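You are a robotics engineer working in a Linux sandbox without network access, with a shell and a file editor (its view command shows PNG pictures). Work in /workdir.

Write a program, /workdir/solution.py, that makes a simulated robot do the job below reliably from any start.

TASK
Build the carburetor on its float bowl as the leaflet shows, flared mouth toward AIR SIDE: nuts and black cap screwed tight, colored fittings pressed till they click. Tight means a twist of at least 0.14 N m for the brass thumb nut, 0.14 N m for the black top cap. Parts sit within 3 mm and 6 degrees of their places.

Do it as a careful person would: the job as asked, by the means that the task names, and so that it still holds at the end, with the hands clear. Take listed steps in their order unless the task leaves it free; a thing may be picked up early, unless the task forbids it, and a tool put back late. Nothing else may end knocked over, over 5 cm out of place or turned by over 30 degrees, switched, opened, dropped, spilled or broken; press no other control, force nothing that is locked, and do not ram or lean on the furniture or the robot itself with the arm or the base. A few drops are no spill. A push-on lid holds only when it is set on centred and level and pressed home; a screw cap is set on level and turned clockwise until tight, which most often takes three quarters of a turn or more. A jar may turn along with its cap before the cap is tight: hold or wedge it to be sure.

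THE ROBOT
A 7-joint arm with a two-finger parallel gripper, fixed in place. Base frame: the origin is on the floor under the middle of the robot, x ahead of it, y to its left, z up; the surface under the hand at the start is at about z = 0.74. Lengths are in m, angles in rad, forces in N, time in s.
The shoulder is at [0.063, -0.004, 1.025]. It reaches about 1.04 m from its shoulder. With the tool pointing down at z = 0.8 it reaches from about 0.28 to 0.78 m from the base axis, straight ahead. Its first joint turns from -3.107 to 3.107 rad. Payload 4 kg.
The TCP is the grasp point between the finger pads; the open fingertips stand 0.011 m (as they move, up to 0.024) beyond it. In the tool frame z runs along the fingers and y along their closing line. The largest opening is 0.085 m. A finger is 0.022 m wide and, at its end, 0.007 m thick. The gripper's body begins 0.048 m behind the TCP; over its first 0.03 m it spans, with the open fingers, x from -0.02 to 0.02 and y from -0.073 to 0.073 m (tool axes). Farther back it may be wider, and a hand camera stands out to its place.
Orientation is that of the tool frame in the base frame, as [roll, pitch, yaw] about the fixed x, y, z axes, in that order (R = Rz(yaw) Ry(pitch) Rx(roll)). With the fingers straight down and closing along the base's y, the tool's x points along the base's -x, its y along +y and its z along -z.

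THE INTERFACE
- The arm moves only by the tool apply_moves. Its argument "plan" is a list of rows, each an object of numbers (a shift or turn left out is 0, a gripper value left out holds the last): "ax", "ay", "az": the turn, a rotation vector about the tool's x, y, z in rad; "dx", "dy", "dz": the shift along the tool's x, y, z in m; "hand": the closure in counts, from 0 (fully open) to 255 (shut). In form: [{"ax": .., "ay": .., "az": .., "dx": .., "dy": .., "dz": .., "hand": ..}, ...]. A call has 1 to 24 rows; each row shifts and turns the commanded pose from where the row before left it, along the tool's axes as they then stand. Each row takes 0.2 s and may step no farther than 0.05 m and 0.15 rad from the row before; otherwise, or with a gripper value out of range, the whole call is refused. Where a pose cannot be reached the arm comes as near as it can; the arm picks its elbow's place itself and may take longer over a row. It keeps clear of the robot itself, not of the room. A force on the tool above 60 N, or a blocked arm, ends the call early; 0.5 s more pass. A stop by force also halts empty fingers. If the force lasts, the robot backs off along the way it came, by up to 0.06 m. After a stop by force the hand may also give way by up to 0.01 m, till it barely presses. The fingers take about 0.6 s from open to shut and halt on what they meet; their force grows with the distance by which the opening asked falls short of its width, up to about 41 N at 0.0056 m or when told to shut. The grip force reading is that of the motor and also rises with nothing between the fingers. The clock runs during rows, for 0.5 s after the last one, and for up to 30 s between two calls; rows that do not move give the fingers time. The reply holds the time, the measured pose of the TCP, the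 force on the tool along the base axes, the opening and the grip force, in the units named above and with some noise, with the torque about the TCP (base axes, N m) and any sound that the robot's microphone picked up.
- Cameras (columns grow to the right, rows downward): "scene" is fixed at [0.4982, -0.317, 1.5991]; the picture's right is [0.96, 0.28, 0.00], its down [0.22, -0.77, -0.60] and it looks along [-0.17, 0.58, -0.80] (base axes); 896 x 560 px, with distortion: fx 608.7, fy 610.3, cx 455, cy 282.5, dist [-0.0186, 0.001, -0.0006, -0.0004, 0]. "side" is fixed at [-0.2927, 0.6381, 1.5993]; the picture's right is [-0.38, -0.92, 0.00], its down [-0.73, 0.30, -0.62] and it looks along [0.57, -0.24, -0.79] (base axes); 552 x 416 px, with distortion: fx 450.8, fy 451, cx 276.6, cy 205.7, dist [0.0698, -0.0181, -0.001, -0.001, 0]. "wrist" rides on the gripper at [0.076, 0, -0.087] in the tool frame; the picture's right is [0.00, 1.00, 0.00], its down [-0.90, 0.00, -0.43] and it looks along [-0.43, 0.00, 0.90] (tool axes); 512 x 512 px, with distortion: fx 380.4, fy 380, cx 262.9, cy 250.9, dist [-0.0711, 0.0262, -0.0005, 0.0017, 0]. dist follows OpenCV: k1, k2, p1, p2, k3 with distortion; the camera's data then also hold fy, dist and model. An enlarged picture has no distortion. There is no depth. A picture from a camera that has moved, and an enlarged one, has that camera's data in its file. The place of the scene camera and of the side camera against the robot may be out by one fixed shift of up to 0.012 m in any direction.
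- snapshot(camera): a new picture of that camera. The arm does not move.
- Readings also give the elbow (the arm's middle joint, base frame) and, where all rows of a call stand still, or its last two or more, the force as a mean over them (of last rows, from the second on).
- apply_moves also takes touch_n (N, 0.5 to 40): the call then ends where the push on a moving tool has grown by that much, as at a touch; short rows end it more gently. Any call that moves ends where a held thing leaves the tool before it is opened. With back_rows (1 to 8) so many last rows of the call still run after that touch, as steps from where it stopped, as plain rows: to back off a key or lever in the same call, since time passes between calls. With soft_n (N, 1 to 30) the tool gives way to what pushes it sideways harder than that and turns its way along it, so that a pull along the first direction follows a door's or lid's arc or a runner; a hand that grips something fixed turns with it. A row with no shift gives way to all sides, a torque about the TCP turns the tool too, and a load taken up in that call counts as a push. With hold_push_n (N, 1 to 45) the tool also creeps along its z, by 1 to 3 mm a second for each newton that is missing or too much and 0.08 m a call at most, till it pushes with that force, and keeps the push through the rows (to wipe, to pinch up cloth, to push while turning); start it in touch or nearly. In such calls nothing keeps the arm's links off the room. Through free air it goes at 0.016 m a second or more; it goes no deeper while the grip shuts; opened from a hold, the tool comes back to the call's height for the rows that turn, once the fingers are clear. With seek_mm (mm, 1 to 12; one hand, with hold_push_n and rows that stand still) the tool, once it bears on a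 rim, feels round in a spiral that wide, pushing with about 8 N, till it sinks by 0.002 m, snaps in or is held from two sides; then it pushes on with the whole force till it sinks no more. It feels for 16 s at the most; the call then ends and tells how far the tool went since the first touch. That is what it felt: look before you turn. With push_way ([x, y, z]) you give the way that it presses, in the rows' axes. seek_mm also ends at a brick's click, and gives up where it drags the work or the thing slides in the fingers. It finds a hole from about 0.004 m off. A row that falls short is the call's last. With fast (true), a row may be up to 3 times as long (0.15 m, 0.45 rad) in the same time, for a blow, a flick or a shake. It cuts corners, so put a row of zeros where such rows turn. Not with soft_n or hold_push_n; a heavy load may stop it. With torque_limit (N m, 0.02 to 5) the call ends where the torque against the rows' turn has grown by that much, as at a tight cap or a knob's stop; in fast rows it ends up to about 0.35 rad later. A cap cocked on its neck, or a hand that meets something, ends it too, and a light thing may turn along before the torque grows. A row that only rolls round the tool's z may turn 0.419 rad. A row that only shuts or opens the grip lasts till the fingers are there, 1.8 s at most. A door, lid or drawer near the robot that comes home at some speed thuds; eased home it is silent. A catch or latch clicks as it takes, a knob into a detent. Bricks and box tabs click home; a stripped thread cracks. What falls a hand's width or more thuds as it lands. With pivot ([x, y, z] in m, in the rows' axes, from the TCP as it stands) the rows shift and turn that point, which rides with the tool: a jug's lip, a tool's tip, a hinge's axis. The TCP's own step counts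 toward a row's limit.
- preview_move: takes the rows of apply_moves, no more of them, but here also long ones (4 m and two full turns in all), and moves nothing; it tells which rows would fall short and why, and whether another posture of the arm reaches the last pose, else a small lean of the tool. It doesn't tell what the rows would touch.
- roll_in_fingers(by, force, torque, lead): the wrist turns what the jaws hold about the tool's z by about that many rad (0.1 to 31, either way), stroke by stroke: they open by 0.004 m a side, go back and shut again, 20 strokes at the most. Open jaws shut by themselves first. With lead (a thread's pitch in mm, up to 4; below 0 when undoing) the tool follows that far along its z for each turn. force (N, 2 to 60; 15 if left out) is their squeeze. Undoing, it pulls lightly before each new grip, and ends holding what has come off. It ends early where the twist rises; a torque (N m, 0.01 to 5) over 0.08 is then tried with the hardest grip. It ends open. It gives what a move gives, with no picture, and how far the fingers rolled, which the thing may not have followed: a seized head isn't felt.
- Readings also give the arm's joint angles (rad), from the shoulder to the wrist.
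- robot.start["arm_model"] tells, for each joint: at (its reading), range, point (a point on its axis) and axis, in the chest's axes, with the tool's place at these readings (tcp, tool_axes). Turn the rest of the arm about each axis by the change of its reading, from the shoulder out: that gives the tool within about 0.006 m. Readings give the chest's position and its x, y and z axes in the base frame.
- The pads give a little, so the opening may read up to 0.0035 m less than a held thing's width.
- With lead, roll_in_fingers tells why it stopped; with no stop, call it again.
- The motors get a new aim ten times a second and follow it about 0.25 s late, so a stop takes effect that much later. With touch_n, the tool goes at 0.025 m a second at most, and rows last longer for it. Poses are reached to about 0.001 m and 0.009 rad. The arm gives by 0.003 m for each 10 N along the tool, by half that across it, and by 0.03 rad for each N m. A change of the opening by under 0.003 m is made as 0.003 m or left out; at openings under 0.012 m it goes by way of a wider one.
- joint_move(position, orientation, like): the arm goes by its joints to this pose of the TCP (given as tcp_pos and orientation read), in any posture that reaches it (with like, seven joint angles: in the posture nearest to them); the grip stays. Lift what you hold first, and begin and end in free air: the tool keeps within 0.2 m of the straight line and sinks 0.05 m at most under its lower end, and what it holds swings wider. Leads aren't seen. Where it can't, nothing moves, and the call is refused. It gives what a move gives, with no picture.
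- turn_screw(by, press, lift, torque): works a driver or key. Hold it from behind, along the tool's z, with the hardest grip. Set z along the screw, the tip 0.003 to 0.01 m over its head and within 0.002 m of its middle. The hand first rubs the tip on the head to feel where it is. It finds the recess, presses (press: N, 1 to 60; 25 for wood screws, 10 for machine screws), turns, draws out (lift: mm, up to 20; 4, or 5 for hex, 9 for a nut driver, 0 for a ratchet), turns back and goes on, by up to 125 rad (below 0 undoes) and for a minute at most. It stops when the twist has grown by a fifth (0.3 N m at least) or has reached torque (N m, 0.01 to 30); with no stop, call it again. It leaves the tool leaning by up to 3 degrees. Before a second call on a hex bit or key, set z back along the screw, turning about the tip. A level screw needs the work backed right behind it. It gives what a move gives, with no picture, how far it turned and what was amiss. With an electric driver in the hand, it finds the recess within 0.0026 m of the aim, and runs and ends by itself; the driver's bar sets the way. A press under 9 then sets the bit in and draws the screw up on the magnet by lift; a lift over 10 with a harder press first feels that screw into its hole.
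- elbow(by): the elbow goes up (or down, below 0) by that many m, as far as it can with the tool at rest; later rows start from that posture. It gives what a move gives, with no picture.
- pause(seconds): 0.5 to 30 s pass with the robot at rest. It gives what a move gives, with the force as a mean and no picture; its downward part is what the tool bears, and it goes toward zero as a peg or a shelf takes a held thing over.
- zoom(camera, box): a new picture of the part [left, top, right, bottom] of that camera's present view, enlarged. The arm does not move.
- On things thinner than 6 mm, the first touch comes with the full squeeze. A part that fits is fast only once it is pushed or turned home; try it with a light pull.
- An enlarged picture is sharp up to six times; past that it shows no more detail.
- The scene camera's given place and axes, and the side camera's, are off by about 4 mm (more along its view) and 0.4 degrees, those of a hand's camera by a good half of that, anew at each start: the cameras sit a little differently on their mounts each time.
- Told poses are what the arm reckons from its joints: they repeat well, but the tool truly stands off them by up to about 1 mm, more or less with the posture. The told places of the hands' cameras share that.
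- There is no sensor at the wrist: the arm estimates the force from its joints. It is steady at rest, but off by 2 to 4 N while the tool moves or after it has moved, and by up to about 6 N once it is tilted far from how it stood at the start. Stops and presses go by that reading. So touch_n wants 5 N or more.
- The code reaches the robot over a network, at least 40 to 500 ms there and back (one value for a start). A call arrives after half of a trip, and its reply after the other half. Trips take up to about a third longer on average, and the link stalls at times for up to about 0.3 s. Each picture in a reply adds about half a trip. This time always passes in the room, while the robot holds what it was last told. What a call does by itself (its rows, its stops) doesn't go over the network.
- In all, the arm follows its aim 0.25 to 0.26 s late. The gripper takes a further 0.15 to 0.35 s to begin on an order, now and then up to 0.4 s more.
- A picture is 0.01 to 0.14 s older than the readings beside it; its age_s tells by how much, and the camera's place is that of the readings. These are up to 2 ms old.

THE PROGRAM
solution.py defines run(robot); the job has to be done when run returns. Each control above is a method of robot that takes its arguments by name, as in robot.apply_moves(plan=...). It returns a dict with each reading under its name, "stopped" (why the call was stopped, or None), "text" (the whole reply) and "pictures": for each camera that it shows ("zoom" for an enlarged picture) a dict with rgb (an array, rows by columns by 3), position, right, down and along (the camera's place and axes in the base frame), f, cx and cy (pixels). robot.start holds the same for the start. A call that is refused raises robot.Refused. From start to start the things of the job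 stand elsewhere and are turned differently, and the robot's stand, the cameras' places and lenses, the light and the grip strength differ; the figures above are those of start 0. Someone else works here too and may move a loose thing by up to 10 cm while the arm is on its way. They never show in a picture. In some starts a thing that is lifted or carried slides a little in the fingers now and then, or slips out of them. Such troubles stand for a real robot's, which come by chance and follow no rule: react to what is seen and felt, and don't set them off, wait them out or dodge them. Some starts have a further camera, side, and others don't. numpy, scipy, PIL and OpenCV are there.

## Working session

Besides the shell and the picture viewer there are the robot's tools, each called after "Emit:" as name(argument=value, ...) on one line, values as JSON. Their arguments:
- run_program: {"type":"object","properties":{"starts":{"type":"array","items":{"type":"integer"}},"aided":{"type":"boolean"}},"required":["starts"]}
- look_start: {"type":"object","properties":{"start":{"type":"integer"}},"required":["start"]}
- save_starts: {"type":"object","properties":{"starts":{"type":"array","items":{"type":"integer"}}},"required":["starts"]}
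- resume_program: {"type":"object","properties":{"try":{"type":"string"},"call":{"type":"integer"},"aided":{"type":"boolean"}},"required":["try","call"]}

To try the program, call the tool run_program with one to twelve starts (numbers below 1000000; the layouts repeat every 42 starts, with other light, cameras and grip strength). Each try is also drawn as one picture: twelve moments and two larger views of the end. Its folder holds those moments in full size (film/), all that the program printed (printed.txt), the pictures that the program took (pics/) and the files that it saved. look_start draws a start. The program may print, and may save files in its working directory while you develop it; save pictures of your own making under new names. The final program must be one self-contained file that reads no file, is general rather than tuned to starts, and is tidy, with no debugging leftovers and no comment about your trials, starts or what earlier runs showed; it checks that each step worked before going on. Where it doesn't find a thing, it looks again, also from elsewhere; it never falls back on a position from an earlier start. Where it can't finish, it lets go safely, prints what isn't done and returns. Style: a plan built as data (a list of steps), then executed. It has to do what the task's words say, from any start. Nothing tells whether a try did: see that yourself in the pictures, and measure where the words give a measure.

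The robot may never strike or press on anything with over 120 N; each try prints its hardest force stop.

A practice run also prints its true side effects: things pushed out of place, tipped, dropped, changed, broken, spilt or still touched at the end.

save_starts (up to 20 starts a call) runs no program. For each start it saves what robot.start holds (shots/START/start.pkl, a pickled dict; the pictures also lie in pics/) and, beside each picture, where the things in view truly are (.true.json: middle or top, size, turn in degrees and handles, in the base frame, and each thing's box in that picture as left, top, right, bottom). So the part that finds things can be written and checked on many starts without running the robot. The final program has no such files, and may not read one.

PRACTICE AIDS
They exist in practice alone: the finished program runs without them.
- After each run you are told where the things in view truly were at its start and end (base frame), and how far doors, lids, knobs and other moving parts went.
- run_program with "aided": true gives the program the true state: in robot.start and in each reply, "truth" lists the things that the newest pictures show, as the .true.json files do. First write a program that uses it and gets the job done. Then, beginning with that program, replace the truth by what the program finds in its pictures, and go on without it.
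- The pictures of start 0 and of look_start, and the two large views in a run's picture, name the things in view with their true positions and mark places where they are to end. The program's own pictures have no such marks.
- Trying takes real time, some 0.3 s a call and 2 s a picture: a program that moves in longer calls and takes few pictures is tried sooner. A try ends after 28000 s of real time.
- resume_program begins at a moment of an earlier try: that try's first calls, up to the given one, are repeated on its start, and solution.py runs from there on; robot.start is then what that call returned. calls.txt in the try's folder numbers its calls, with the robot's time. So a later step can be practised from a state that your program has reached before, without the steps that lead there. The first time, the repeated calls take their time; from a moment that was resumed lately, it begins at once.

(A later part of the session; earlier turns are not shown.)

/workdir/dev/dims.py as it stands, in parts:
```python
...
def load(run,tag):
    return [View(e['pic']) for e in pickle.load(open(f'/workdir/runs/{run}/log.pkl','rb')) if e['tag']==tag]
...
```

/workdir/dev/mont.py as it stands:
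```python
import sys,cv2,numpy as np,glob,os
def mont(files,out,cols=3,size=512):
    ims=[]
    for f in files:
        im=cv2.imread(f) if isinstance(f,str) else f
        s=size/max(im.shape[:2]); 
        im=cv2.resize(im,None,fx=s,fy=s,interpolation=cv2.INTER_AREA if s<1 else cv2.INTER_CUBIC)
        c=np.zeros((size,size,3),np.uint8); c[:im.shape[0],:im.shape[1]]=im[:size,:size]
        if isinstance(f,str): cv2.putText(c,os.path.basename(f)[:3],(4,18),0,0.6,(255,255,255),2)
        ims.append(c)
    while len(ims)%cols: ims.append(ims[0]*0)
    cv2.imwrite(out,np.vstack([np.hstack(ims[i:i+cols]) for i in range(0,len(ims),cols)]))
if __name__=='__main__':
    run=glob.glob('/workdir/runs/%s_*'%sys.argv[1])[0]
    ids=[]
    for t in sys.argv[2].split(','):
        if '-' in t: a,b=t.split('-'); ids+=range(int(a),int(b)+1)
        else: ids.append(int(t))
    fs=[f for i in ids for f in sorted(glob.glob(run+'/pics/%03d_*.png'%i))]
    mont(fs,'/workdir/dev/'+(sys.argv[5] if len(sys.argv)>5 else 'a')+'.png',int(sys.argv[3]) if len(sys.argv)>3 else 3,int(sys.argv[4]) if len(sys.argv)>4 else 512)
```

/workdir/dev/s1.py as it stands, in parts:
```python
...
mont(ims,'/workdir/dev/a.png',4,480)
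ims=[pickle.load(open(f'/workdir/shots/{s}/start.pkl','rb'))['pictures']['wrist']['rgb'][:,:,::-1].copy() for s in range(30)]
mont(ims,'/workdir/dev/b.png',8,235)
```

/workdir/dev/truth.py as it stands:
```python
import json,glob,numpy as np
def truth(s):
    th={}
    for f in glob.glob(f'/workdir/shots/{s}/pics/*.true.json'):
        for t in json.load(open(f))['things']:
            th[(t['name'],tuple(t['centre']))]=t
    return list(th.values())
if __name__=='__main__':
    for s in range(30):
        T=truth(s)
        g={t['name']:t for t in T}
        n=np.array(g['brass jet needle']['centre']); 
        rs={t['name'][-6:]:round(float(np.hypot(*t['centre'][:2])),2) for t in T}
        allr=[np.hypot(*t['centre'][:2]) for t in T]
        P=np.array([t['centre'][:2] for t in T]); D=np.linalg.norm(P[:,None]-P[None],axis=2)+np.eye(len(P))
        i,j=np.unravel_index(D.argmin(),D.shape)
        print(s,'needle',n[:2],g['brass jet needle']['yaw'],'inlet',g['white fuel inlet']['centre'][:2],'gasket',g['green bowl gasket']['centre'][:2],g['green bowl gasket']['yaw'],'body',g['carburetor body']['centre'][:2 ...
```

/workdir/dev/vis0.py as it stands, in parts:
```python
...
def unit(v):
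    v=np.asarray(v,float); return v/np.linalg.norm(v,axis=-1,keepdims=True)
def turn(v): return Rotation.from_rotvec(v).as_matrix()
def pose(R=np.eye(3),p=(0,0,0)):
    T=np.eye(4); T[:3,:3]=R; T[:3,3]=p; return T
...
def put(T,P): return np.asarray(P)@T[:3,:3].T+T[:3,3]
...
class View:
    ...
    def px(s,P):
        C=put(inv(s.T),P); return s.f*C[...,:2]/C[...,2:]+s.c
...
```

View /workdir/dev/a.png

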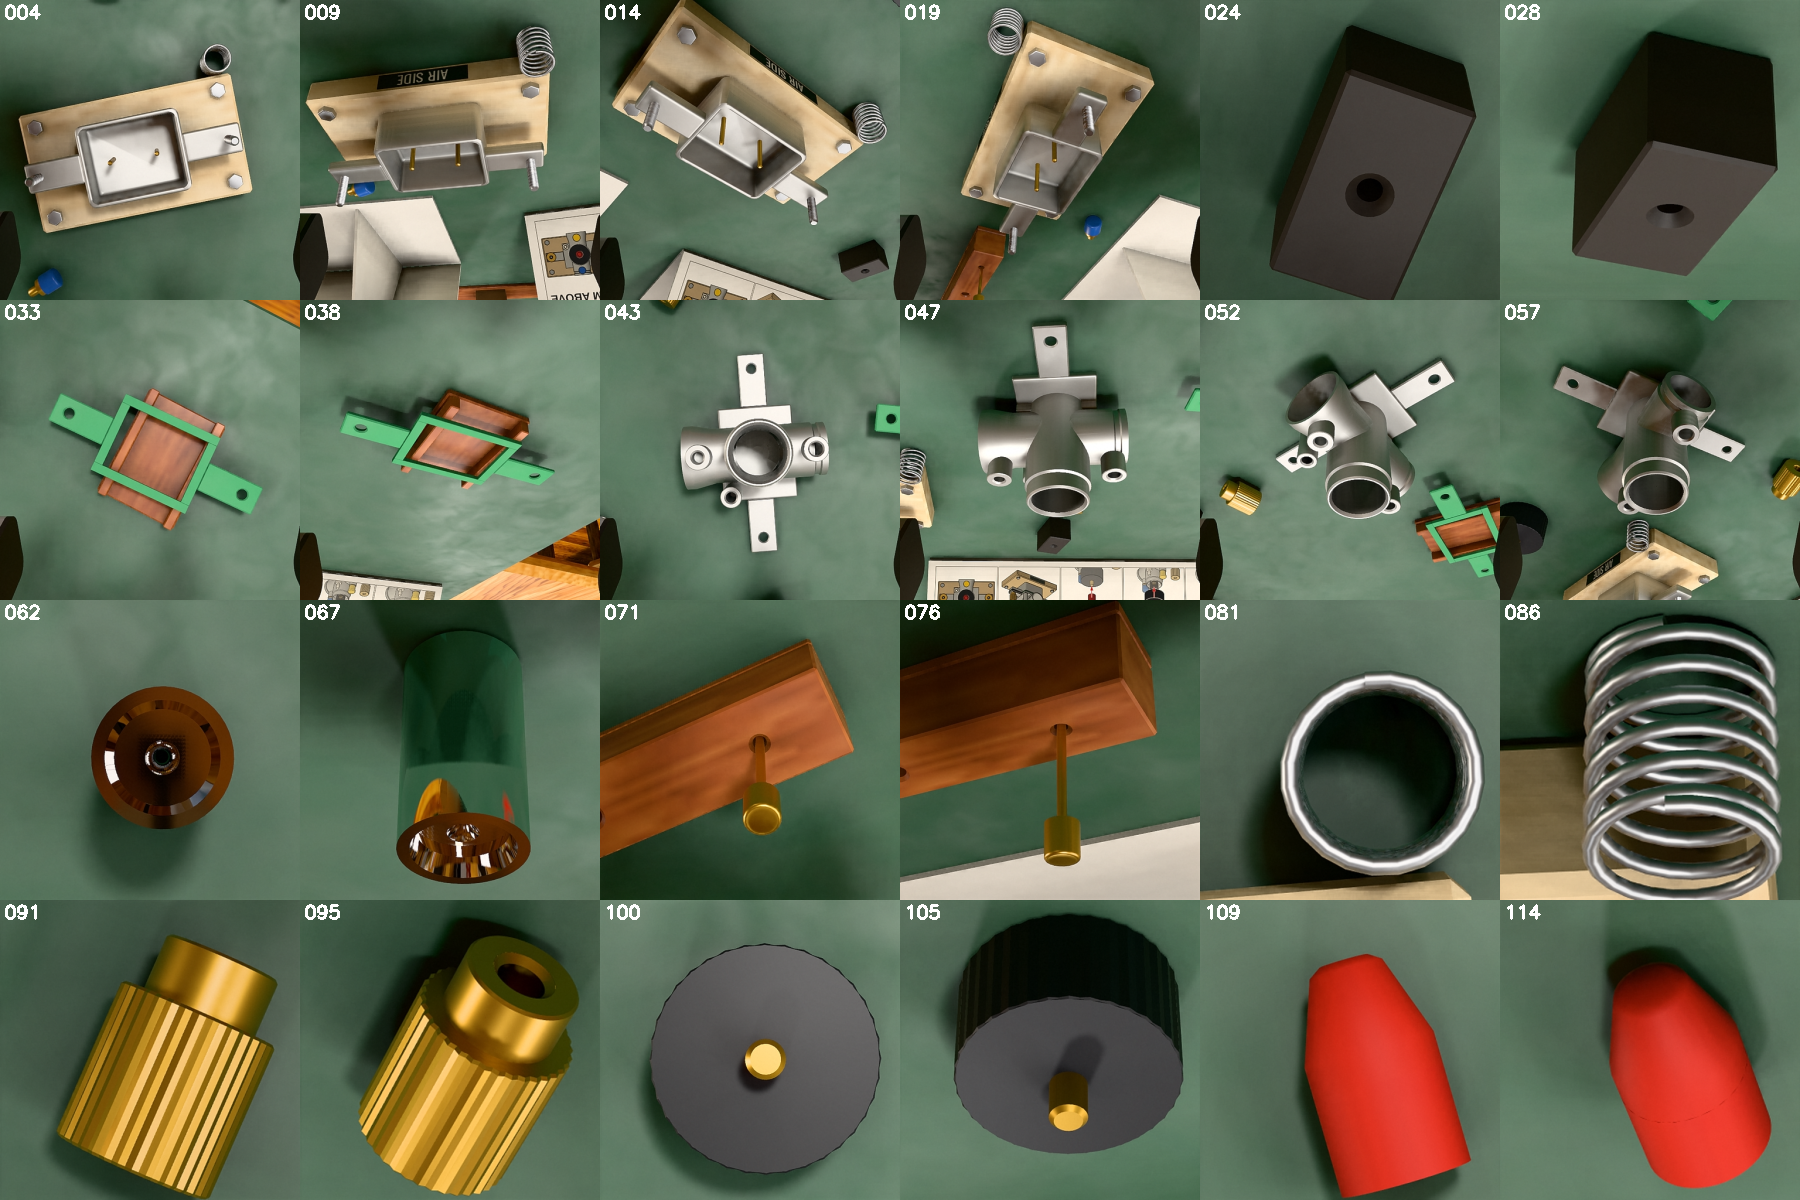

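View /workdir/dev/b.png

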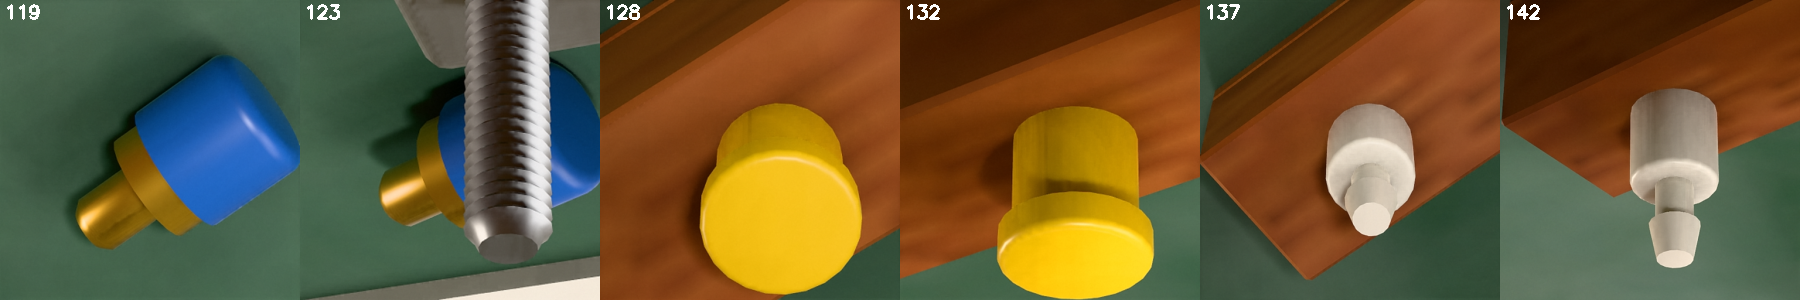

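```bash
cd /workdir; cat > dev/ortho.py <<'E'
import sys,pickle; sys.path.insert(0,'/workdir/dev')
from vis0 import *
from truth import truth
from mont import mont
def bowlT(s):
    g={t['name']:t for t in truth(s)}
    n=np.array(g['brass jet needle']['centre'][:2]); i=np.array(g['white fuel inlet']['centre'][:2]); u=unit(i-n)
    y=np.round(np.arctan2(u[1],u[0])/np.radians(45))*np.radians(45)
    return pose(turn(Z*y),np.array([*n,0.74])-0.167*np.array([np.cos(y),np.sin(y),0]))
if __name__=='__main__':
    ims=[]
    for s in range(int(sys.argv[1]),int(sys.argv[2])):
        st=pickle.load(open(f'/workdir/shots/{s}/start.pkl','rb')); T=bowlT(s)
        v=View(st['pictures']['scene'])
        g=np.stack(np.meshgrid(np.linspace(-.6,.6,450),np.linspace(.6,-.4,375),[0]),-1)[:,:,0]
        uv=v.px(put(T,g)).astype(np.float32)
        im=cv2.remap(v.rgb[:,:,::-1].copy(),uv[...,0],uv[...,1],cv2.INTER_LINEAR); cv2.putText(im,str(s),(4,18),0,.6,(255,255,255),2); ims.append(im)
    while len(ims)%4: ims.append(ims[0]*0)
    cv2.imwrite('/workdir/dev/a.png',np.vstack([np.hstack(ims[i:i+4]) for i in range(0,len(ims),4)]))
E
python3 dev/ortho.py 0 16
```

```text
(no output)
```

View /workdir/dev/a.png

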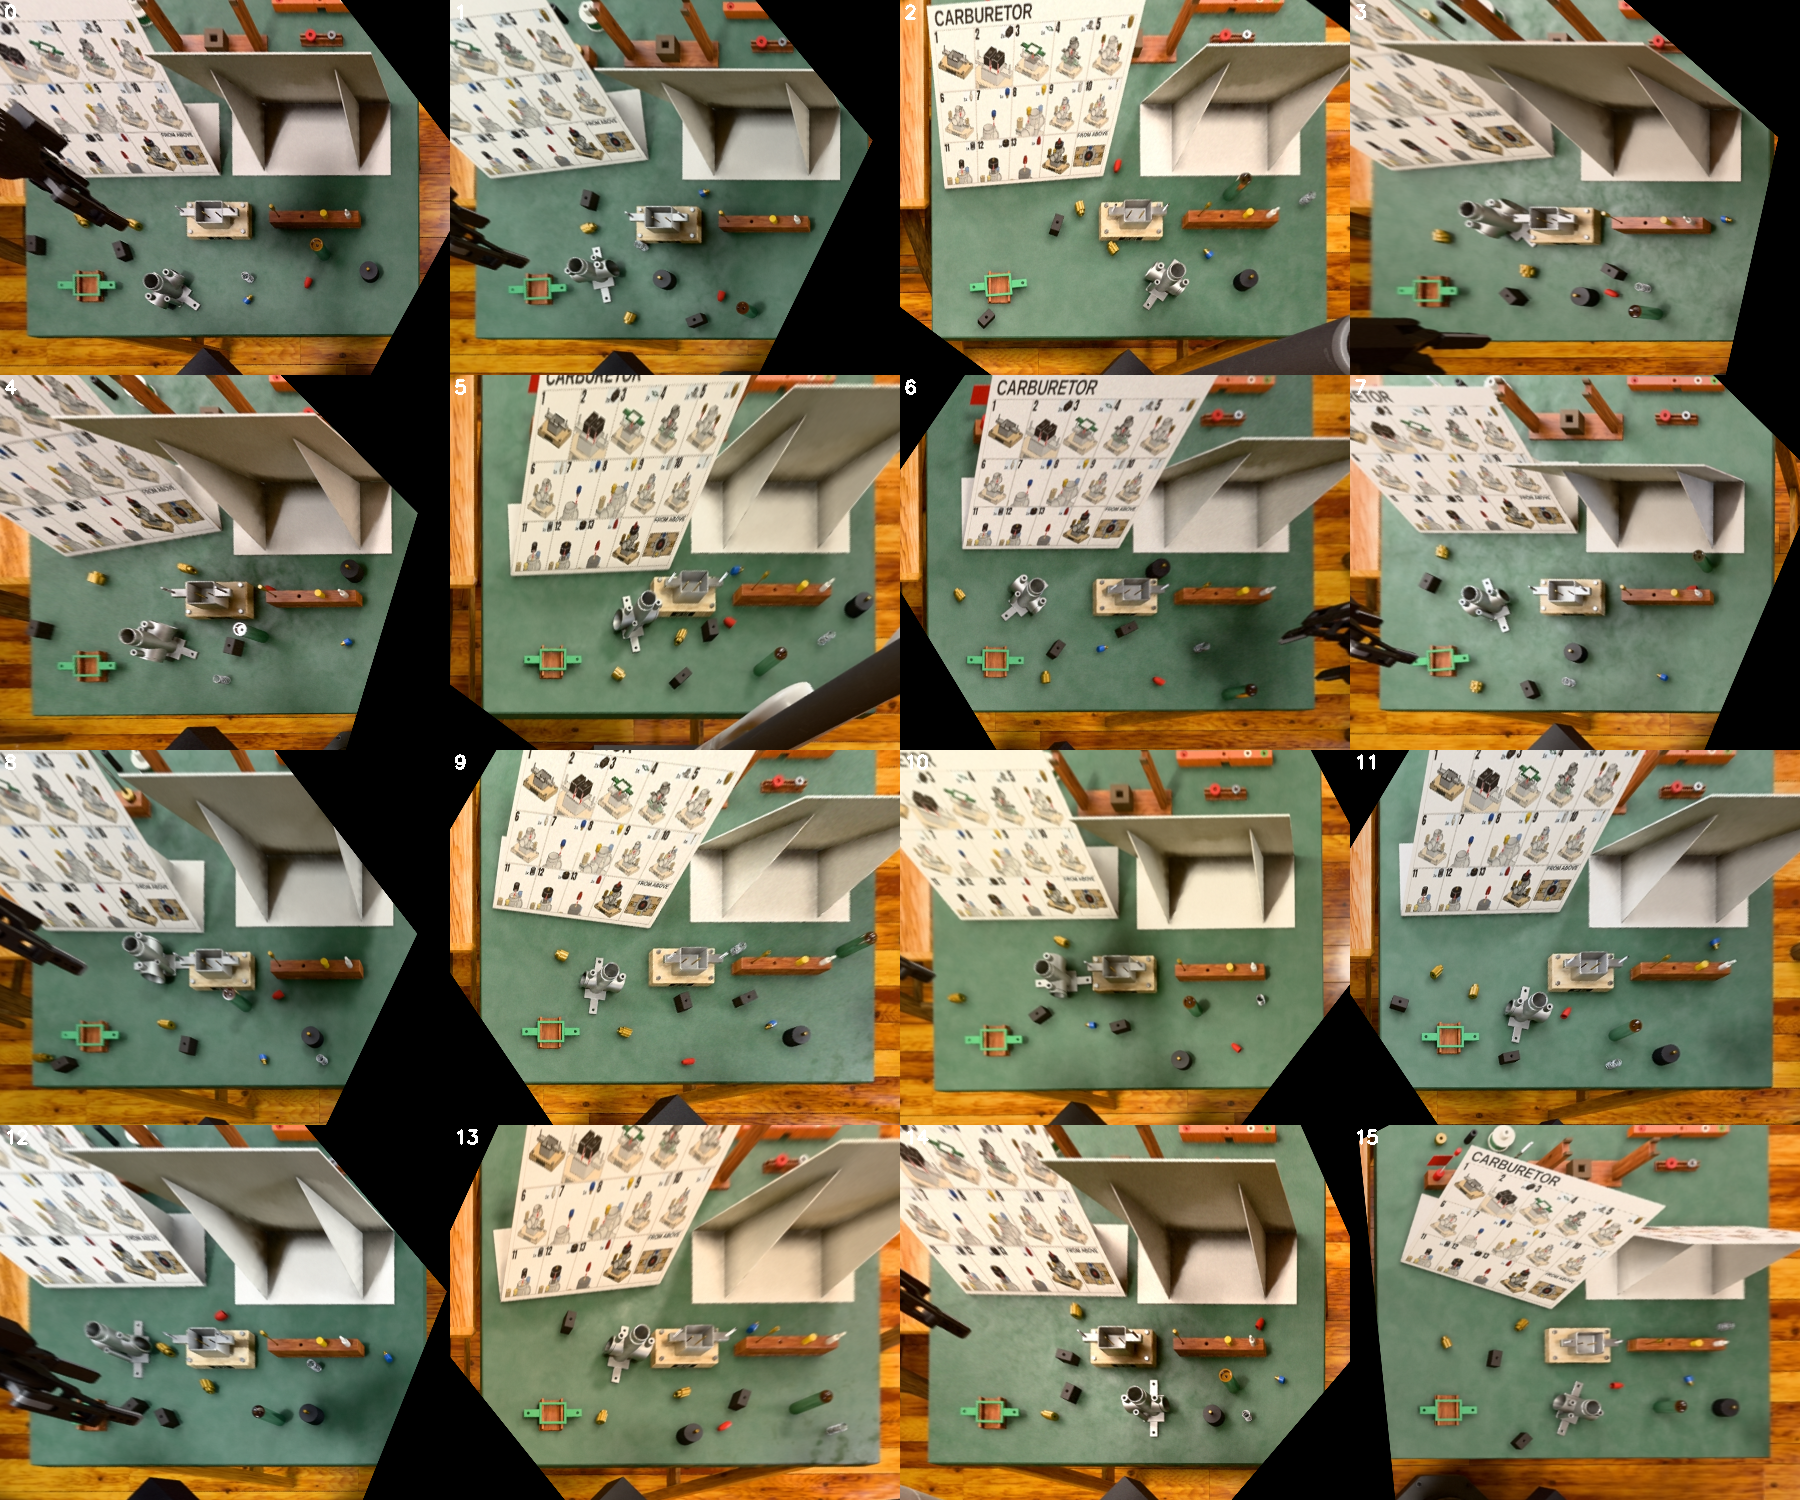

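```bash
cd /workdir; python3 - <<'E'
import sys; sys.path.insert(0,'dev')
from mont import mont
import glob
fs=[]
for s in (17,22,3,20,9,29):
    f=sorted(glob.glob(f'runs/010_start{s}/pics/*wrist.png'))[1:]
    fs+=f[1:3]
mont(fs,'dev/a.png',4,480)
from truth import truth
for t in truth(1): print(t)
E
```

```text
{'name': 'black float', 'centre': [0.403, 0.534, 0.752], 'size': [0.024, 0.042, 0.024], 'yaw': 122.0, 'tilt': 0, 'foot_top_z': [0.74, 0.764], 'box': [485, 217, 510, 238]}
{'name': 'black float', 'centre': [0.379, 0.111, 0.752], 'size': [0.024, 0.042, 0.024], 'yaw': -113.0, 'tilt': 0, 'foot_top_z': [0.74, 0.764], 'box': [382, 396, 414, 430]}
{'name': 'green bowl gasket', 'centre': [0.144, 0.462, 0.755], 'size': [0.15, 0.056, 0.003], 'yaw': -43.0, 'tilt': 0, 'foot_top_z': [0.754, 0.757], 'box': [332, 194, 374, 246]}
{'name': 'carburetor body', 'centre': [0.285, 0.379, 0.779], 'size': [0.15, 0.096, 0.078], 'yaw': 57.0, 'tilt': 0, 'foot_top_z': [0.74, 0.818], 'box': [368, 234, 443, 297]}
{'name': 'throttle slide', 'centre': [0.495, 0.029, 0.769], 'size': [0.032, 0.032, 0.058], 'yaw': 47.0, 'tilt': 0, 'foot_top_z': [0.74, 0.798], 'box': [443, 462, 467, 504]}
{'name': 'brass jet needle', 'centre': [0.623, 0.227, 0.778], 'size': [0.01, 0.01, 0.066], 'yaw': -45.0, 'tilt': 2, 'foot_top_z': [0.745, 0.811], 'box': [580, 371, 590, 391]}
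{'name': 'slide spring', 'centre': [0.415, 0.354, 0.752], 'size': [0.021, 0.021, 0.024], 'yaw': -129.0, 'tilt': 0, 'foot_top_z': [0.74, 0.764], 'box': [467, 290, 479, 308]}
{'name': 'brass thumb nut', 'centre': [0.258, 0.241, 0.751], 'size': [0.022, 0.022, 0.03], 'yaw': -161.0, 'tilt': 90, 'foot_top_z': [0.74, 0.762], 'box': [349, 318, 369, 332]}
{'name': 'brass thumb nut', 'centre': [0.352, 0.484, 0.751], 'size': [0.022, 0.022, 0.03], 'yaw': -21.0, 'tilt': 90, 'foot_top_z': [0.74, 0.762], 'box': [452, 230, 472, 246]}
{'name': 'black top cap', 'centre': [0.395, 0.246, 0.758], 'size': [0.048, 0.048, 0.036], 'yaw': -68.0, 'tilt': 0, 'foot_top_z': [0.74, 0.775], 'box': [424, 328, 455, 362]}
{'name': 'red cable boot', 'centre': [0.468, 0.114, 0.748], 'size': [0.016, 0.016, 0.027], 'yaw': -150.0, 'tilt': 90, 'foot_top_z': [0.74, 0.756], 'box': [447, 424, 467, 437]}
{'name': 'blue choke plunger', 'centre': [0.633, 0.34, 0.748], 'size': [0.016, 0.016, 0.026], 'yaw': 76.0, 'tilt': 92, 'foot_top_z': [0.738, 0.757], 'box': [591, 333, 607, 347]}
{'name': 'yellow vent cap', 'centre': [0.707, 0.142, 0.773], 'size': [0.017, 0.017, 0.025], 'yaw': -45.0, 'tilt': 0, 'foot_top_z': [0.761, 0.786], 'box': [624, 446, 638, 461]}
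{'name': 'white fuel inlet', 'centre': [0.75, 0.099, 0.779], 'size': [0.014, 0.014, 0.036], 'yaw': -45.0, 'tilt': 0, 'foot_top_z': [0.761, 0.797], 'box': [651, 484, 665, 500]}
```

View /workdir/dev/a.png

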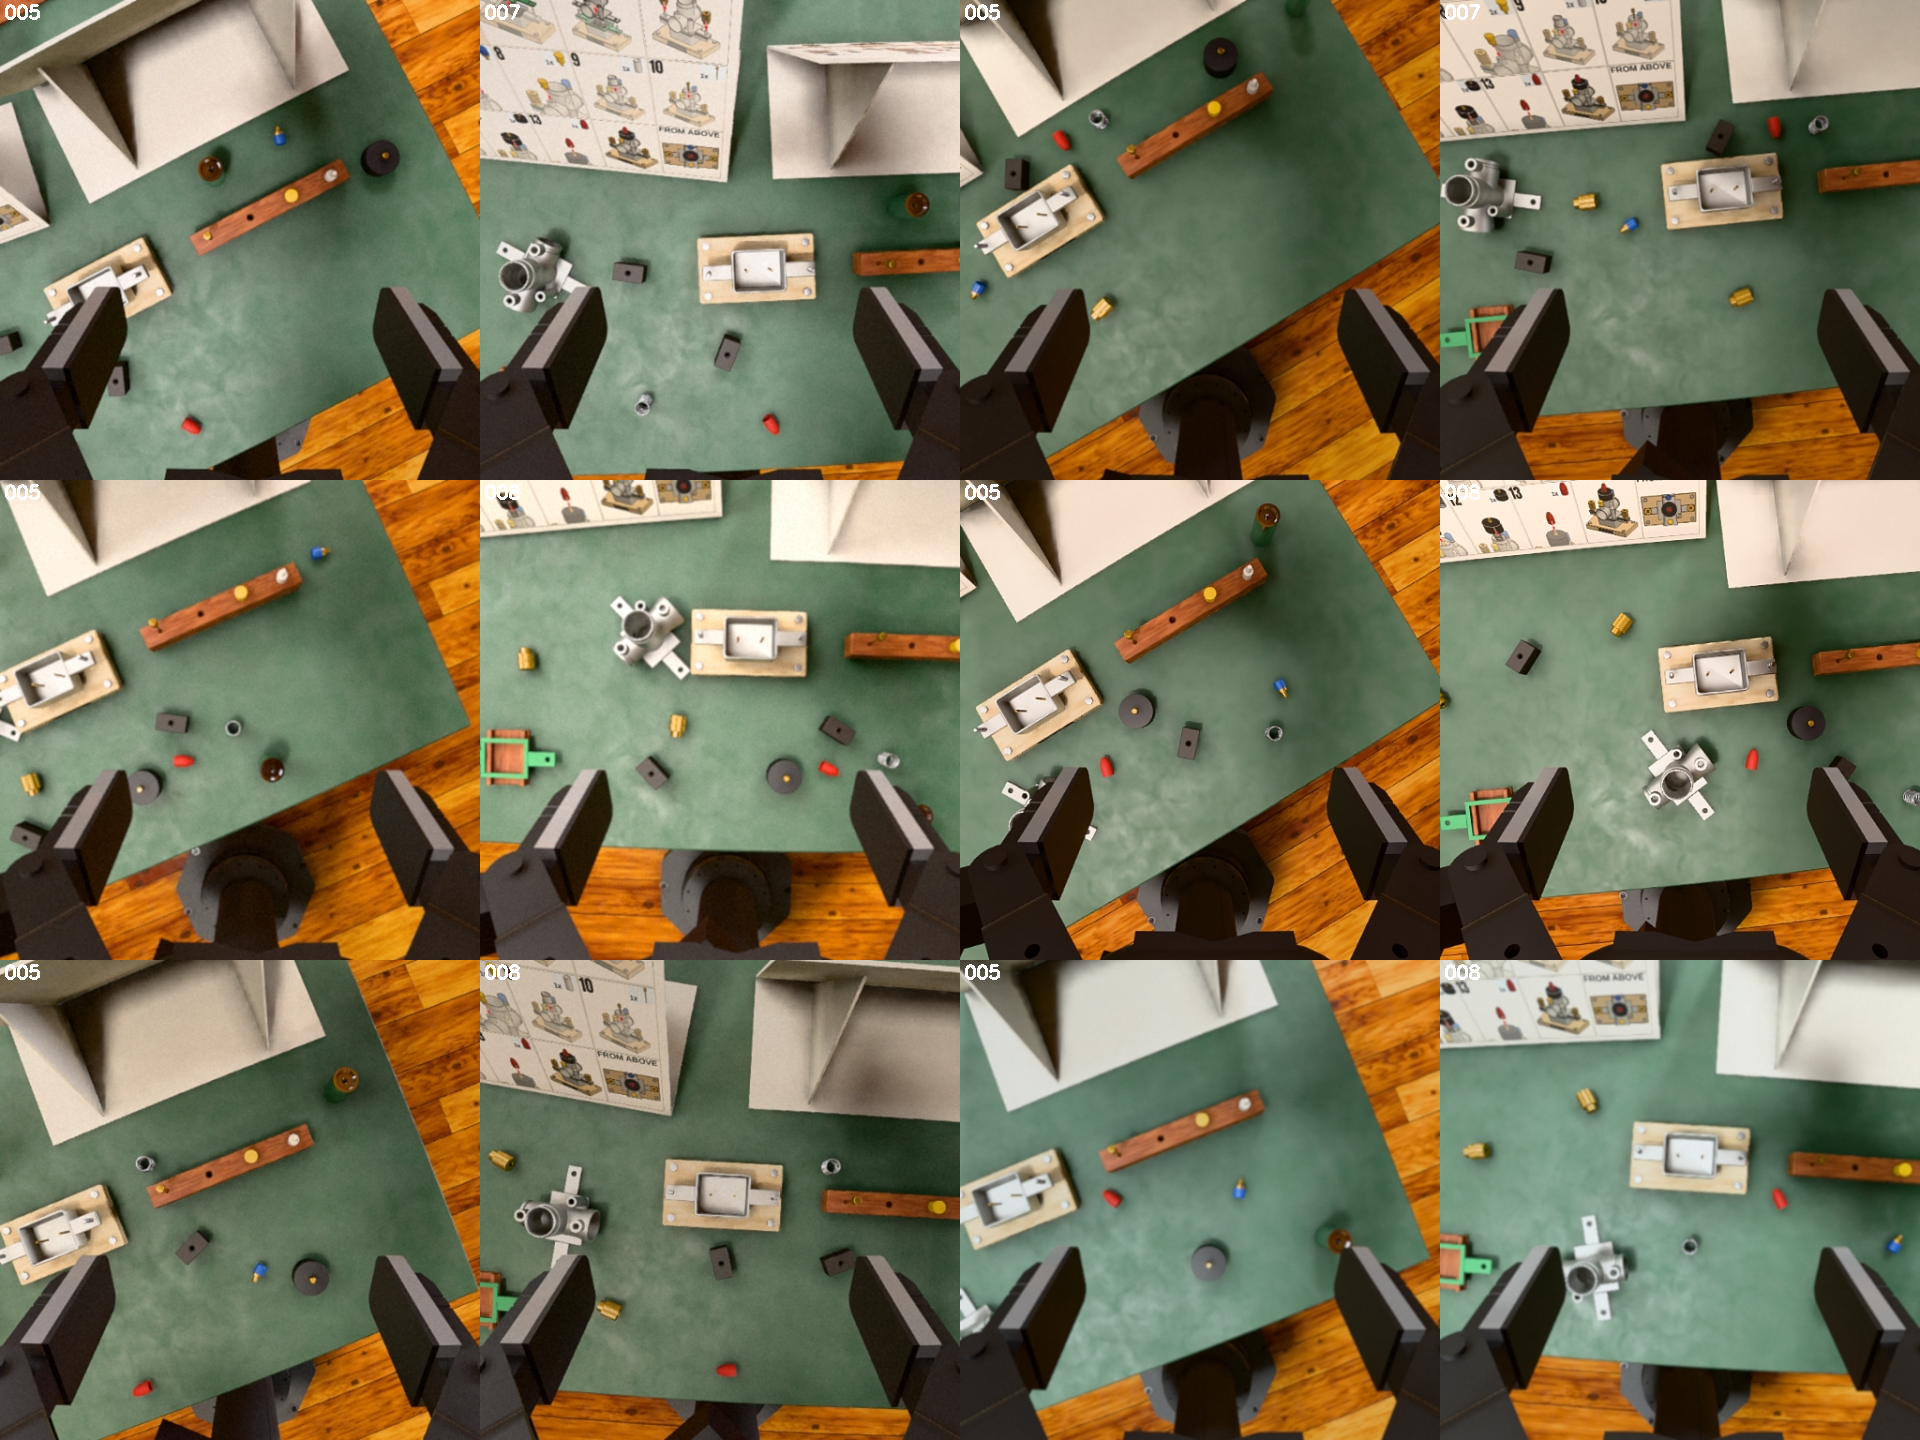

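```bash
mkdir -p /workdir/dev/src && cd /workdir/dev/src && cat > 10_geometry.py <<'E'
"""Builds the carburetor on its float bowl, step by step as the leaflet shows.

The parts are found by colour and outline in the hand camera's pictures and
measured by fitting their edges. Each is gripped, stood upright if need be,
measured again in the fingers, and then set in, pressed or screwed home.
Shapes are given in mm; everything else is in m, rad and N.
"""
from dataclasses import dataclass, field
from functools import cached_property
from itertools import product

import cv2
import numpy as np
from scipy import ndimage
from scipy.spatial.transform import Rotation

MM, DEG = 1e-3, np.pi / 180
X, Y, Z = np.eye(3)


class Trouble(Exception):
    """Something did not go as it should."""


# ---------------------------------------------------------------- geometry

def norm(v):
    return np.linalg.norm(v, axis=-1)


def unit(v):
    return np.asarray(v, float) / (norm(v)[..., None] + 1e-12)


def wrap(angle):
    return (angle + np.pi) % (2 * np.pi) - np.pi


def between(u, v):
    return np.arccos(np.clip((unit(u) * unit(v)).sum(-1), -1, 1))


def spin(axis, angle):
    return Rotation.from_rotvec(np.asarray(angle, float)[..., None] * axis).as_matrix()


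def pose(R=np.eye(3), p=(0, 0, 0)):
    T = np.eye(4)
    T[:3, :3], T[:3, 3] = R, p
    return T


def shift(p):
    return pose(p=p)


def turned(axis, angle):
    return pose(spin(axis, angle))


def inv(T):
    return pose(T[:3, :3].T, -T[:3, :3].T @ T[:3, 3])


def put(T, points):
    return np.asarray(points) @ T[:3, :3].T + T[:3, 3]


def twist(x):
    """The pose of a shift x[:3] and a rotation vector x[3:]."""
    return pose(Rotation.from_rotvec(x[3:]).as_matrix(), x[:3])


def untwist(T):
    return np.r_[T[:3, 3], Rotation.from_matrix(T[:3, :3]).as_rotvec()]


def level(heading):
    return np.array([np.cos(heading), np.sin(heading), 0])


def heading_of(v):
    return np.arctan2(v[1], v[0])


def circle(axis, count):
    """Unit vectors all round an axis."""
    a = unit(np.cross(axis, X if abs(axis[0]) < 0.8 else Y))
    angles = (np.arange(count)[:, None] + 0.5) * 2 * np.pi / count
    return a * np.cos(angles) + np.cross(axis, a) * np.sin(angles)


def grid(*axes):
    return np.stack(np.meshgrid(*axes, indexing="ij"), -1).reshape(-1, len(axes))


class Shape:
    """A thing as coloured cones and blocks, with its sharp edges."""

    def __init__(self):
        self.cones, self.blocks, self.spots, self.ways = [], [], [], []

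    def ring(self, centre, radius, axis=Z):
        out = circle(axis, 12 + 2 * round(radius))
        self.spots.append((centre + radius * out) * MM)
        self.ways.append(np.cross(axis, out))
        return self

    def line(self, *corners):
        for a, b in zip(np.array(corners, float), np.array(corners[1:], float)):
            count = 2 + round(norm(b - a) / 5)
            self.spots.append((a + (b - a) * (np.arange(count)[:, None] + 1) / (count + 1)) * MM)
            self.ways.append(np.tile(unit(b - a), (count, 1)))
        return self

    def frame(self, x, y, z):
        return self.line((x, y, z), (-x, y, z), (-x, -y, z), (x, -y, z), (x, y, z))

    def cone(self, colour, a, b, ra, rb, outlined=True):
        self.cones.append((np.array(a) * MM, np.array(b) * MM, ra * MM, rb * MM, colour, outlined))
        return self

    def block(self, colour, a, b):
        self.blocks.append((np.minimum(a, b) * MM, np.maximum(a, b) * MM, colour))
        return self

    def lathe(self, colour, *profile, at=(0, 0), outlined=True):
        """A turned piece from (radius, height) pairs, bottom first."""
        for (ra, za), (rb, zb) in zip(profile, profile[1:]):
            if zb > za:
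                self.cone(colour, (*at, za), (*at, zb), ra, rb, outlined and zb - za > 2.5)
        return self

    def rings(self, *profile, at=(0, 0)):
        for radius, z in profile:
            self.ring((*at, z), radius)
        return self

    def edges(self, eye):
        """Points and directions of the edges and outlines as seen from eye."""
        spots, ways = list(self.spots), list(self.ways)
        for a, b, ra, rb, _, outlined in self.cones:
            length, axis = norm(b - a), unit(b - a)
            height = (eye - a) @ axis
            out = eye - a - height * axis
            cos = (ra + (rb - ra) * height / length) / (norm(out) + 1e-9)
            if not outlined or abs(cos) > 0.9:
                continue
            count = 3 + round(length / (2.5 * MM))
            along = (np.arange(count)[:, None] + 1) / (count + 1)
            for side in (-1, 1):
                w = cos * unit(out) + side * np.sqrt(1 - cos ** 2) * np.cross(axis, unit(out))
                p, q = a + ra * w, b + rb * w
                spots.append(p + (q - p) * along)
                ways.append(np.tile(unit(q - p), (count, 1)))
        spots, ways = np.vstack(spots), np.vstack(ways)
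        shown = ~self.hides(spots, eye)
        return spots[shown], ways[shown]

    def hides(self, points, eye, skin=0.15 * MM):
        """Which of the points this shape hides from eye."""
        ray, hit = eye - points, np.zeros(len(points), bool)
        with np.errstate(all="ignore"):
            for low, high, _ in self.blocks:
                t0, t1 = (low + skin - points) / ray, (high - skin - points) / ray
                hit |= np.maximum(np.minimum(t0, t1).max(1), 0) < np.minimum(np.maximum(t0, t1).min(1), 1)
            for a, b, ra, rb, _, _ in self.cones:
                length, axis = norm(b - a), unit(b - a)
                height, rise = (points - a) @ axis, ray @ axis
                out, away = points - a - height[:, None] * axis, ray - rise[:, None] * axis
                t0, t1 = -height / rise, (length - height) / rise
                first, last = np.maximum(np.minimum(t0, t1), 0), np.minimum(np.maximum(t0, t1), 1)
                nearest = np.clip(-(out * away).sum(1) / (away * away).sum(1), first, last)
                for t in (first, last, nearest):
                    radius = ra + (rb - ra) * (height + t * rise) / length
                    hit |= (last - first > 1e-4) & (norm(out + t[:, None] * away) < radius - skin)
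        return hit

    @cached_property
    def solids(self):
        """The corners and the colour of each convex piece."""
        pieces = [(grid(*zip(low, high)), colour) for low, high, colour in self.blocks]
        for a, b, ra, rb, colour, _ in self.cones:
            out = circle(unit(b - a), 16)
            pieces.append((np.vstack([a + ra * out, b + rb * out]), colour))
        return pieces

    @cached_property
    def corners(self):
        return np.vstack([corners for corners, _ in self.solids])

    @cached_property
    def middle(self):
        return (self.corners.min(0) + self.corners.max(0)) / 2

    @cached_property
    def reach(self):
        return norm(self.corners - self.middle).max()

    @cached_property
    def skin(self):
        """Points all over the surface."""
        gap, points = 4 * MM, []
        for low, high, _ in self.blocks:
            inside = grid(*(np.linspace(a, b, 2 + int((b - a) / gap)) for a, b in zip(low, high)))
            points.append(inside[((inside == low) | (inside == high)).any(1)])
        for a, b, ra, rb, _, _ in self.cones:
            out = circle(unit(b - a), 8 + int(7 * max(ra, rb) / gap))
            points += [a + (b - a) * t + (ra + (rb - ra) * t) * out
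                       for t in np.linspace(0, 1, 2 + int(norm(b - a) / gap))]
            points += [end + r * t * out for end, r in ((a, ra), (b, rb)) for t in np.arange(0, 1, gap / r)]
        return np.vstack(points)
E
cd /workdir; python3 - <<'E'
import sys; sys.path.insert(0,'dev')
import cv2,numpy as np
from mont import mont
import glob
P='runs/006_start1/pics/%03d_zoom.png'
mont([P%i for i in (33,38,43,47,52,57)],'dev/a.png',3,640)
E
```

```text
(no output)
```

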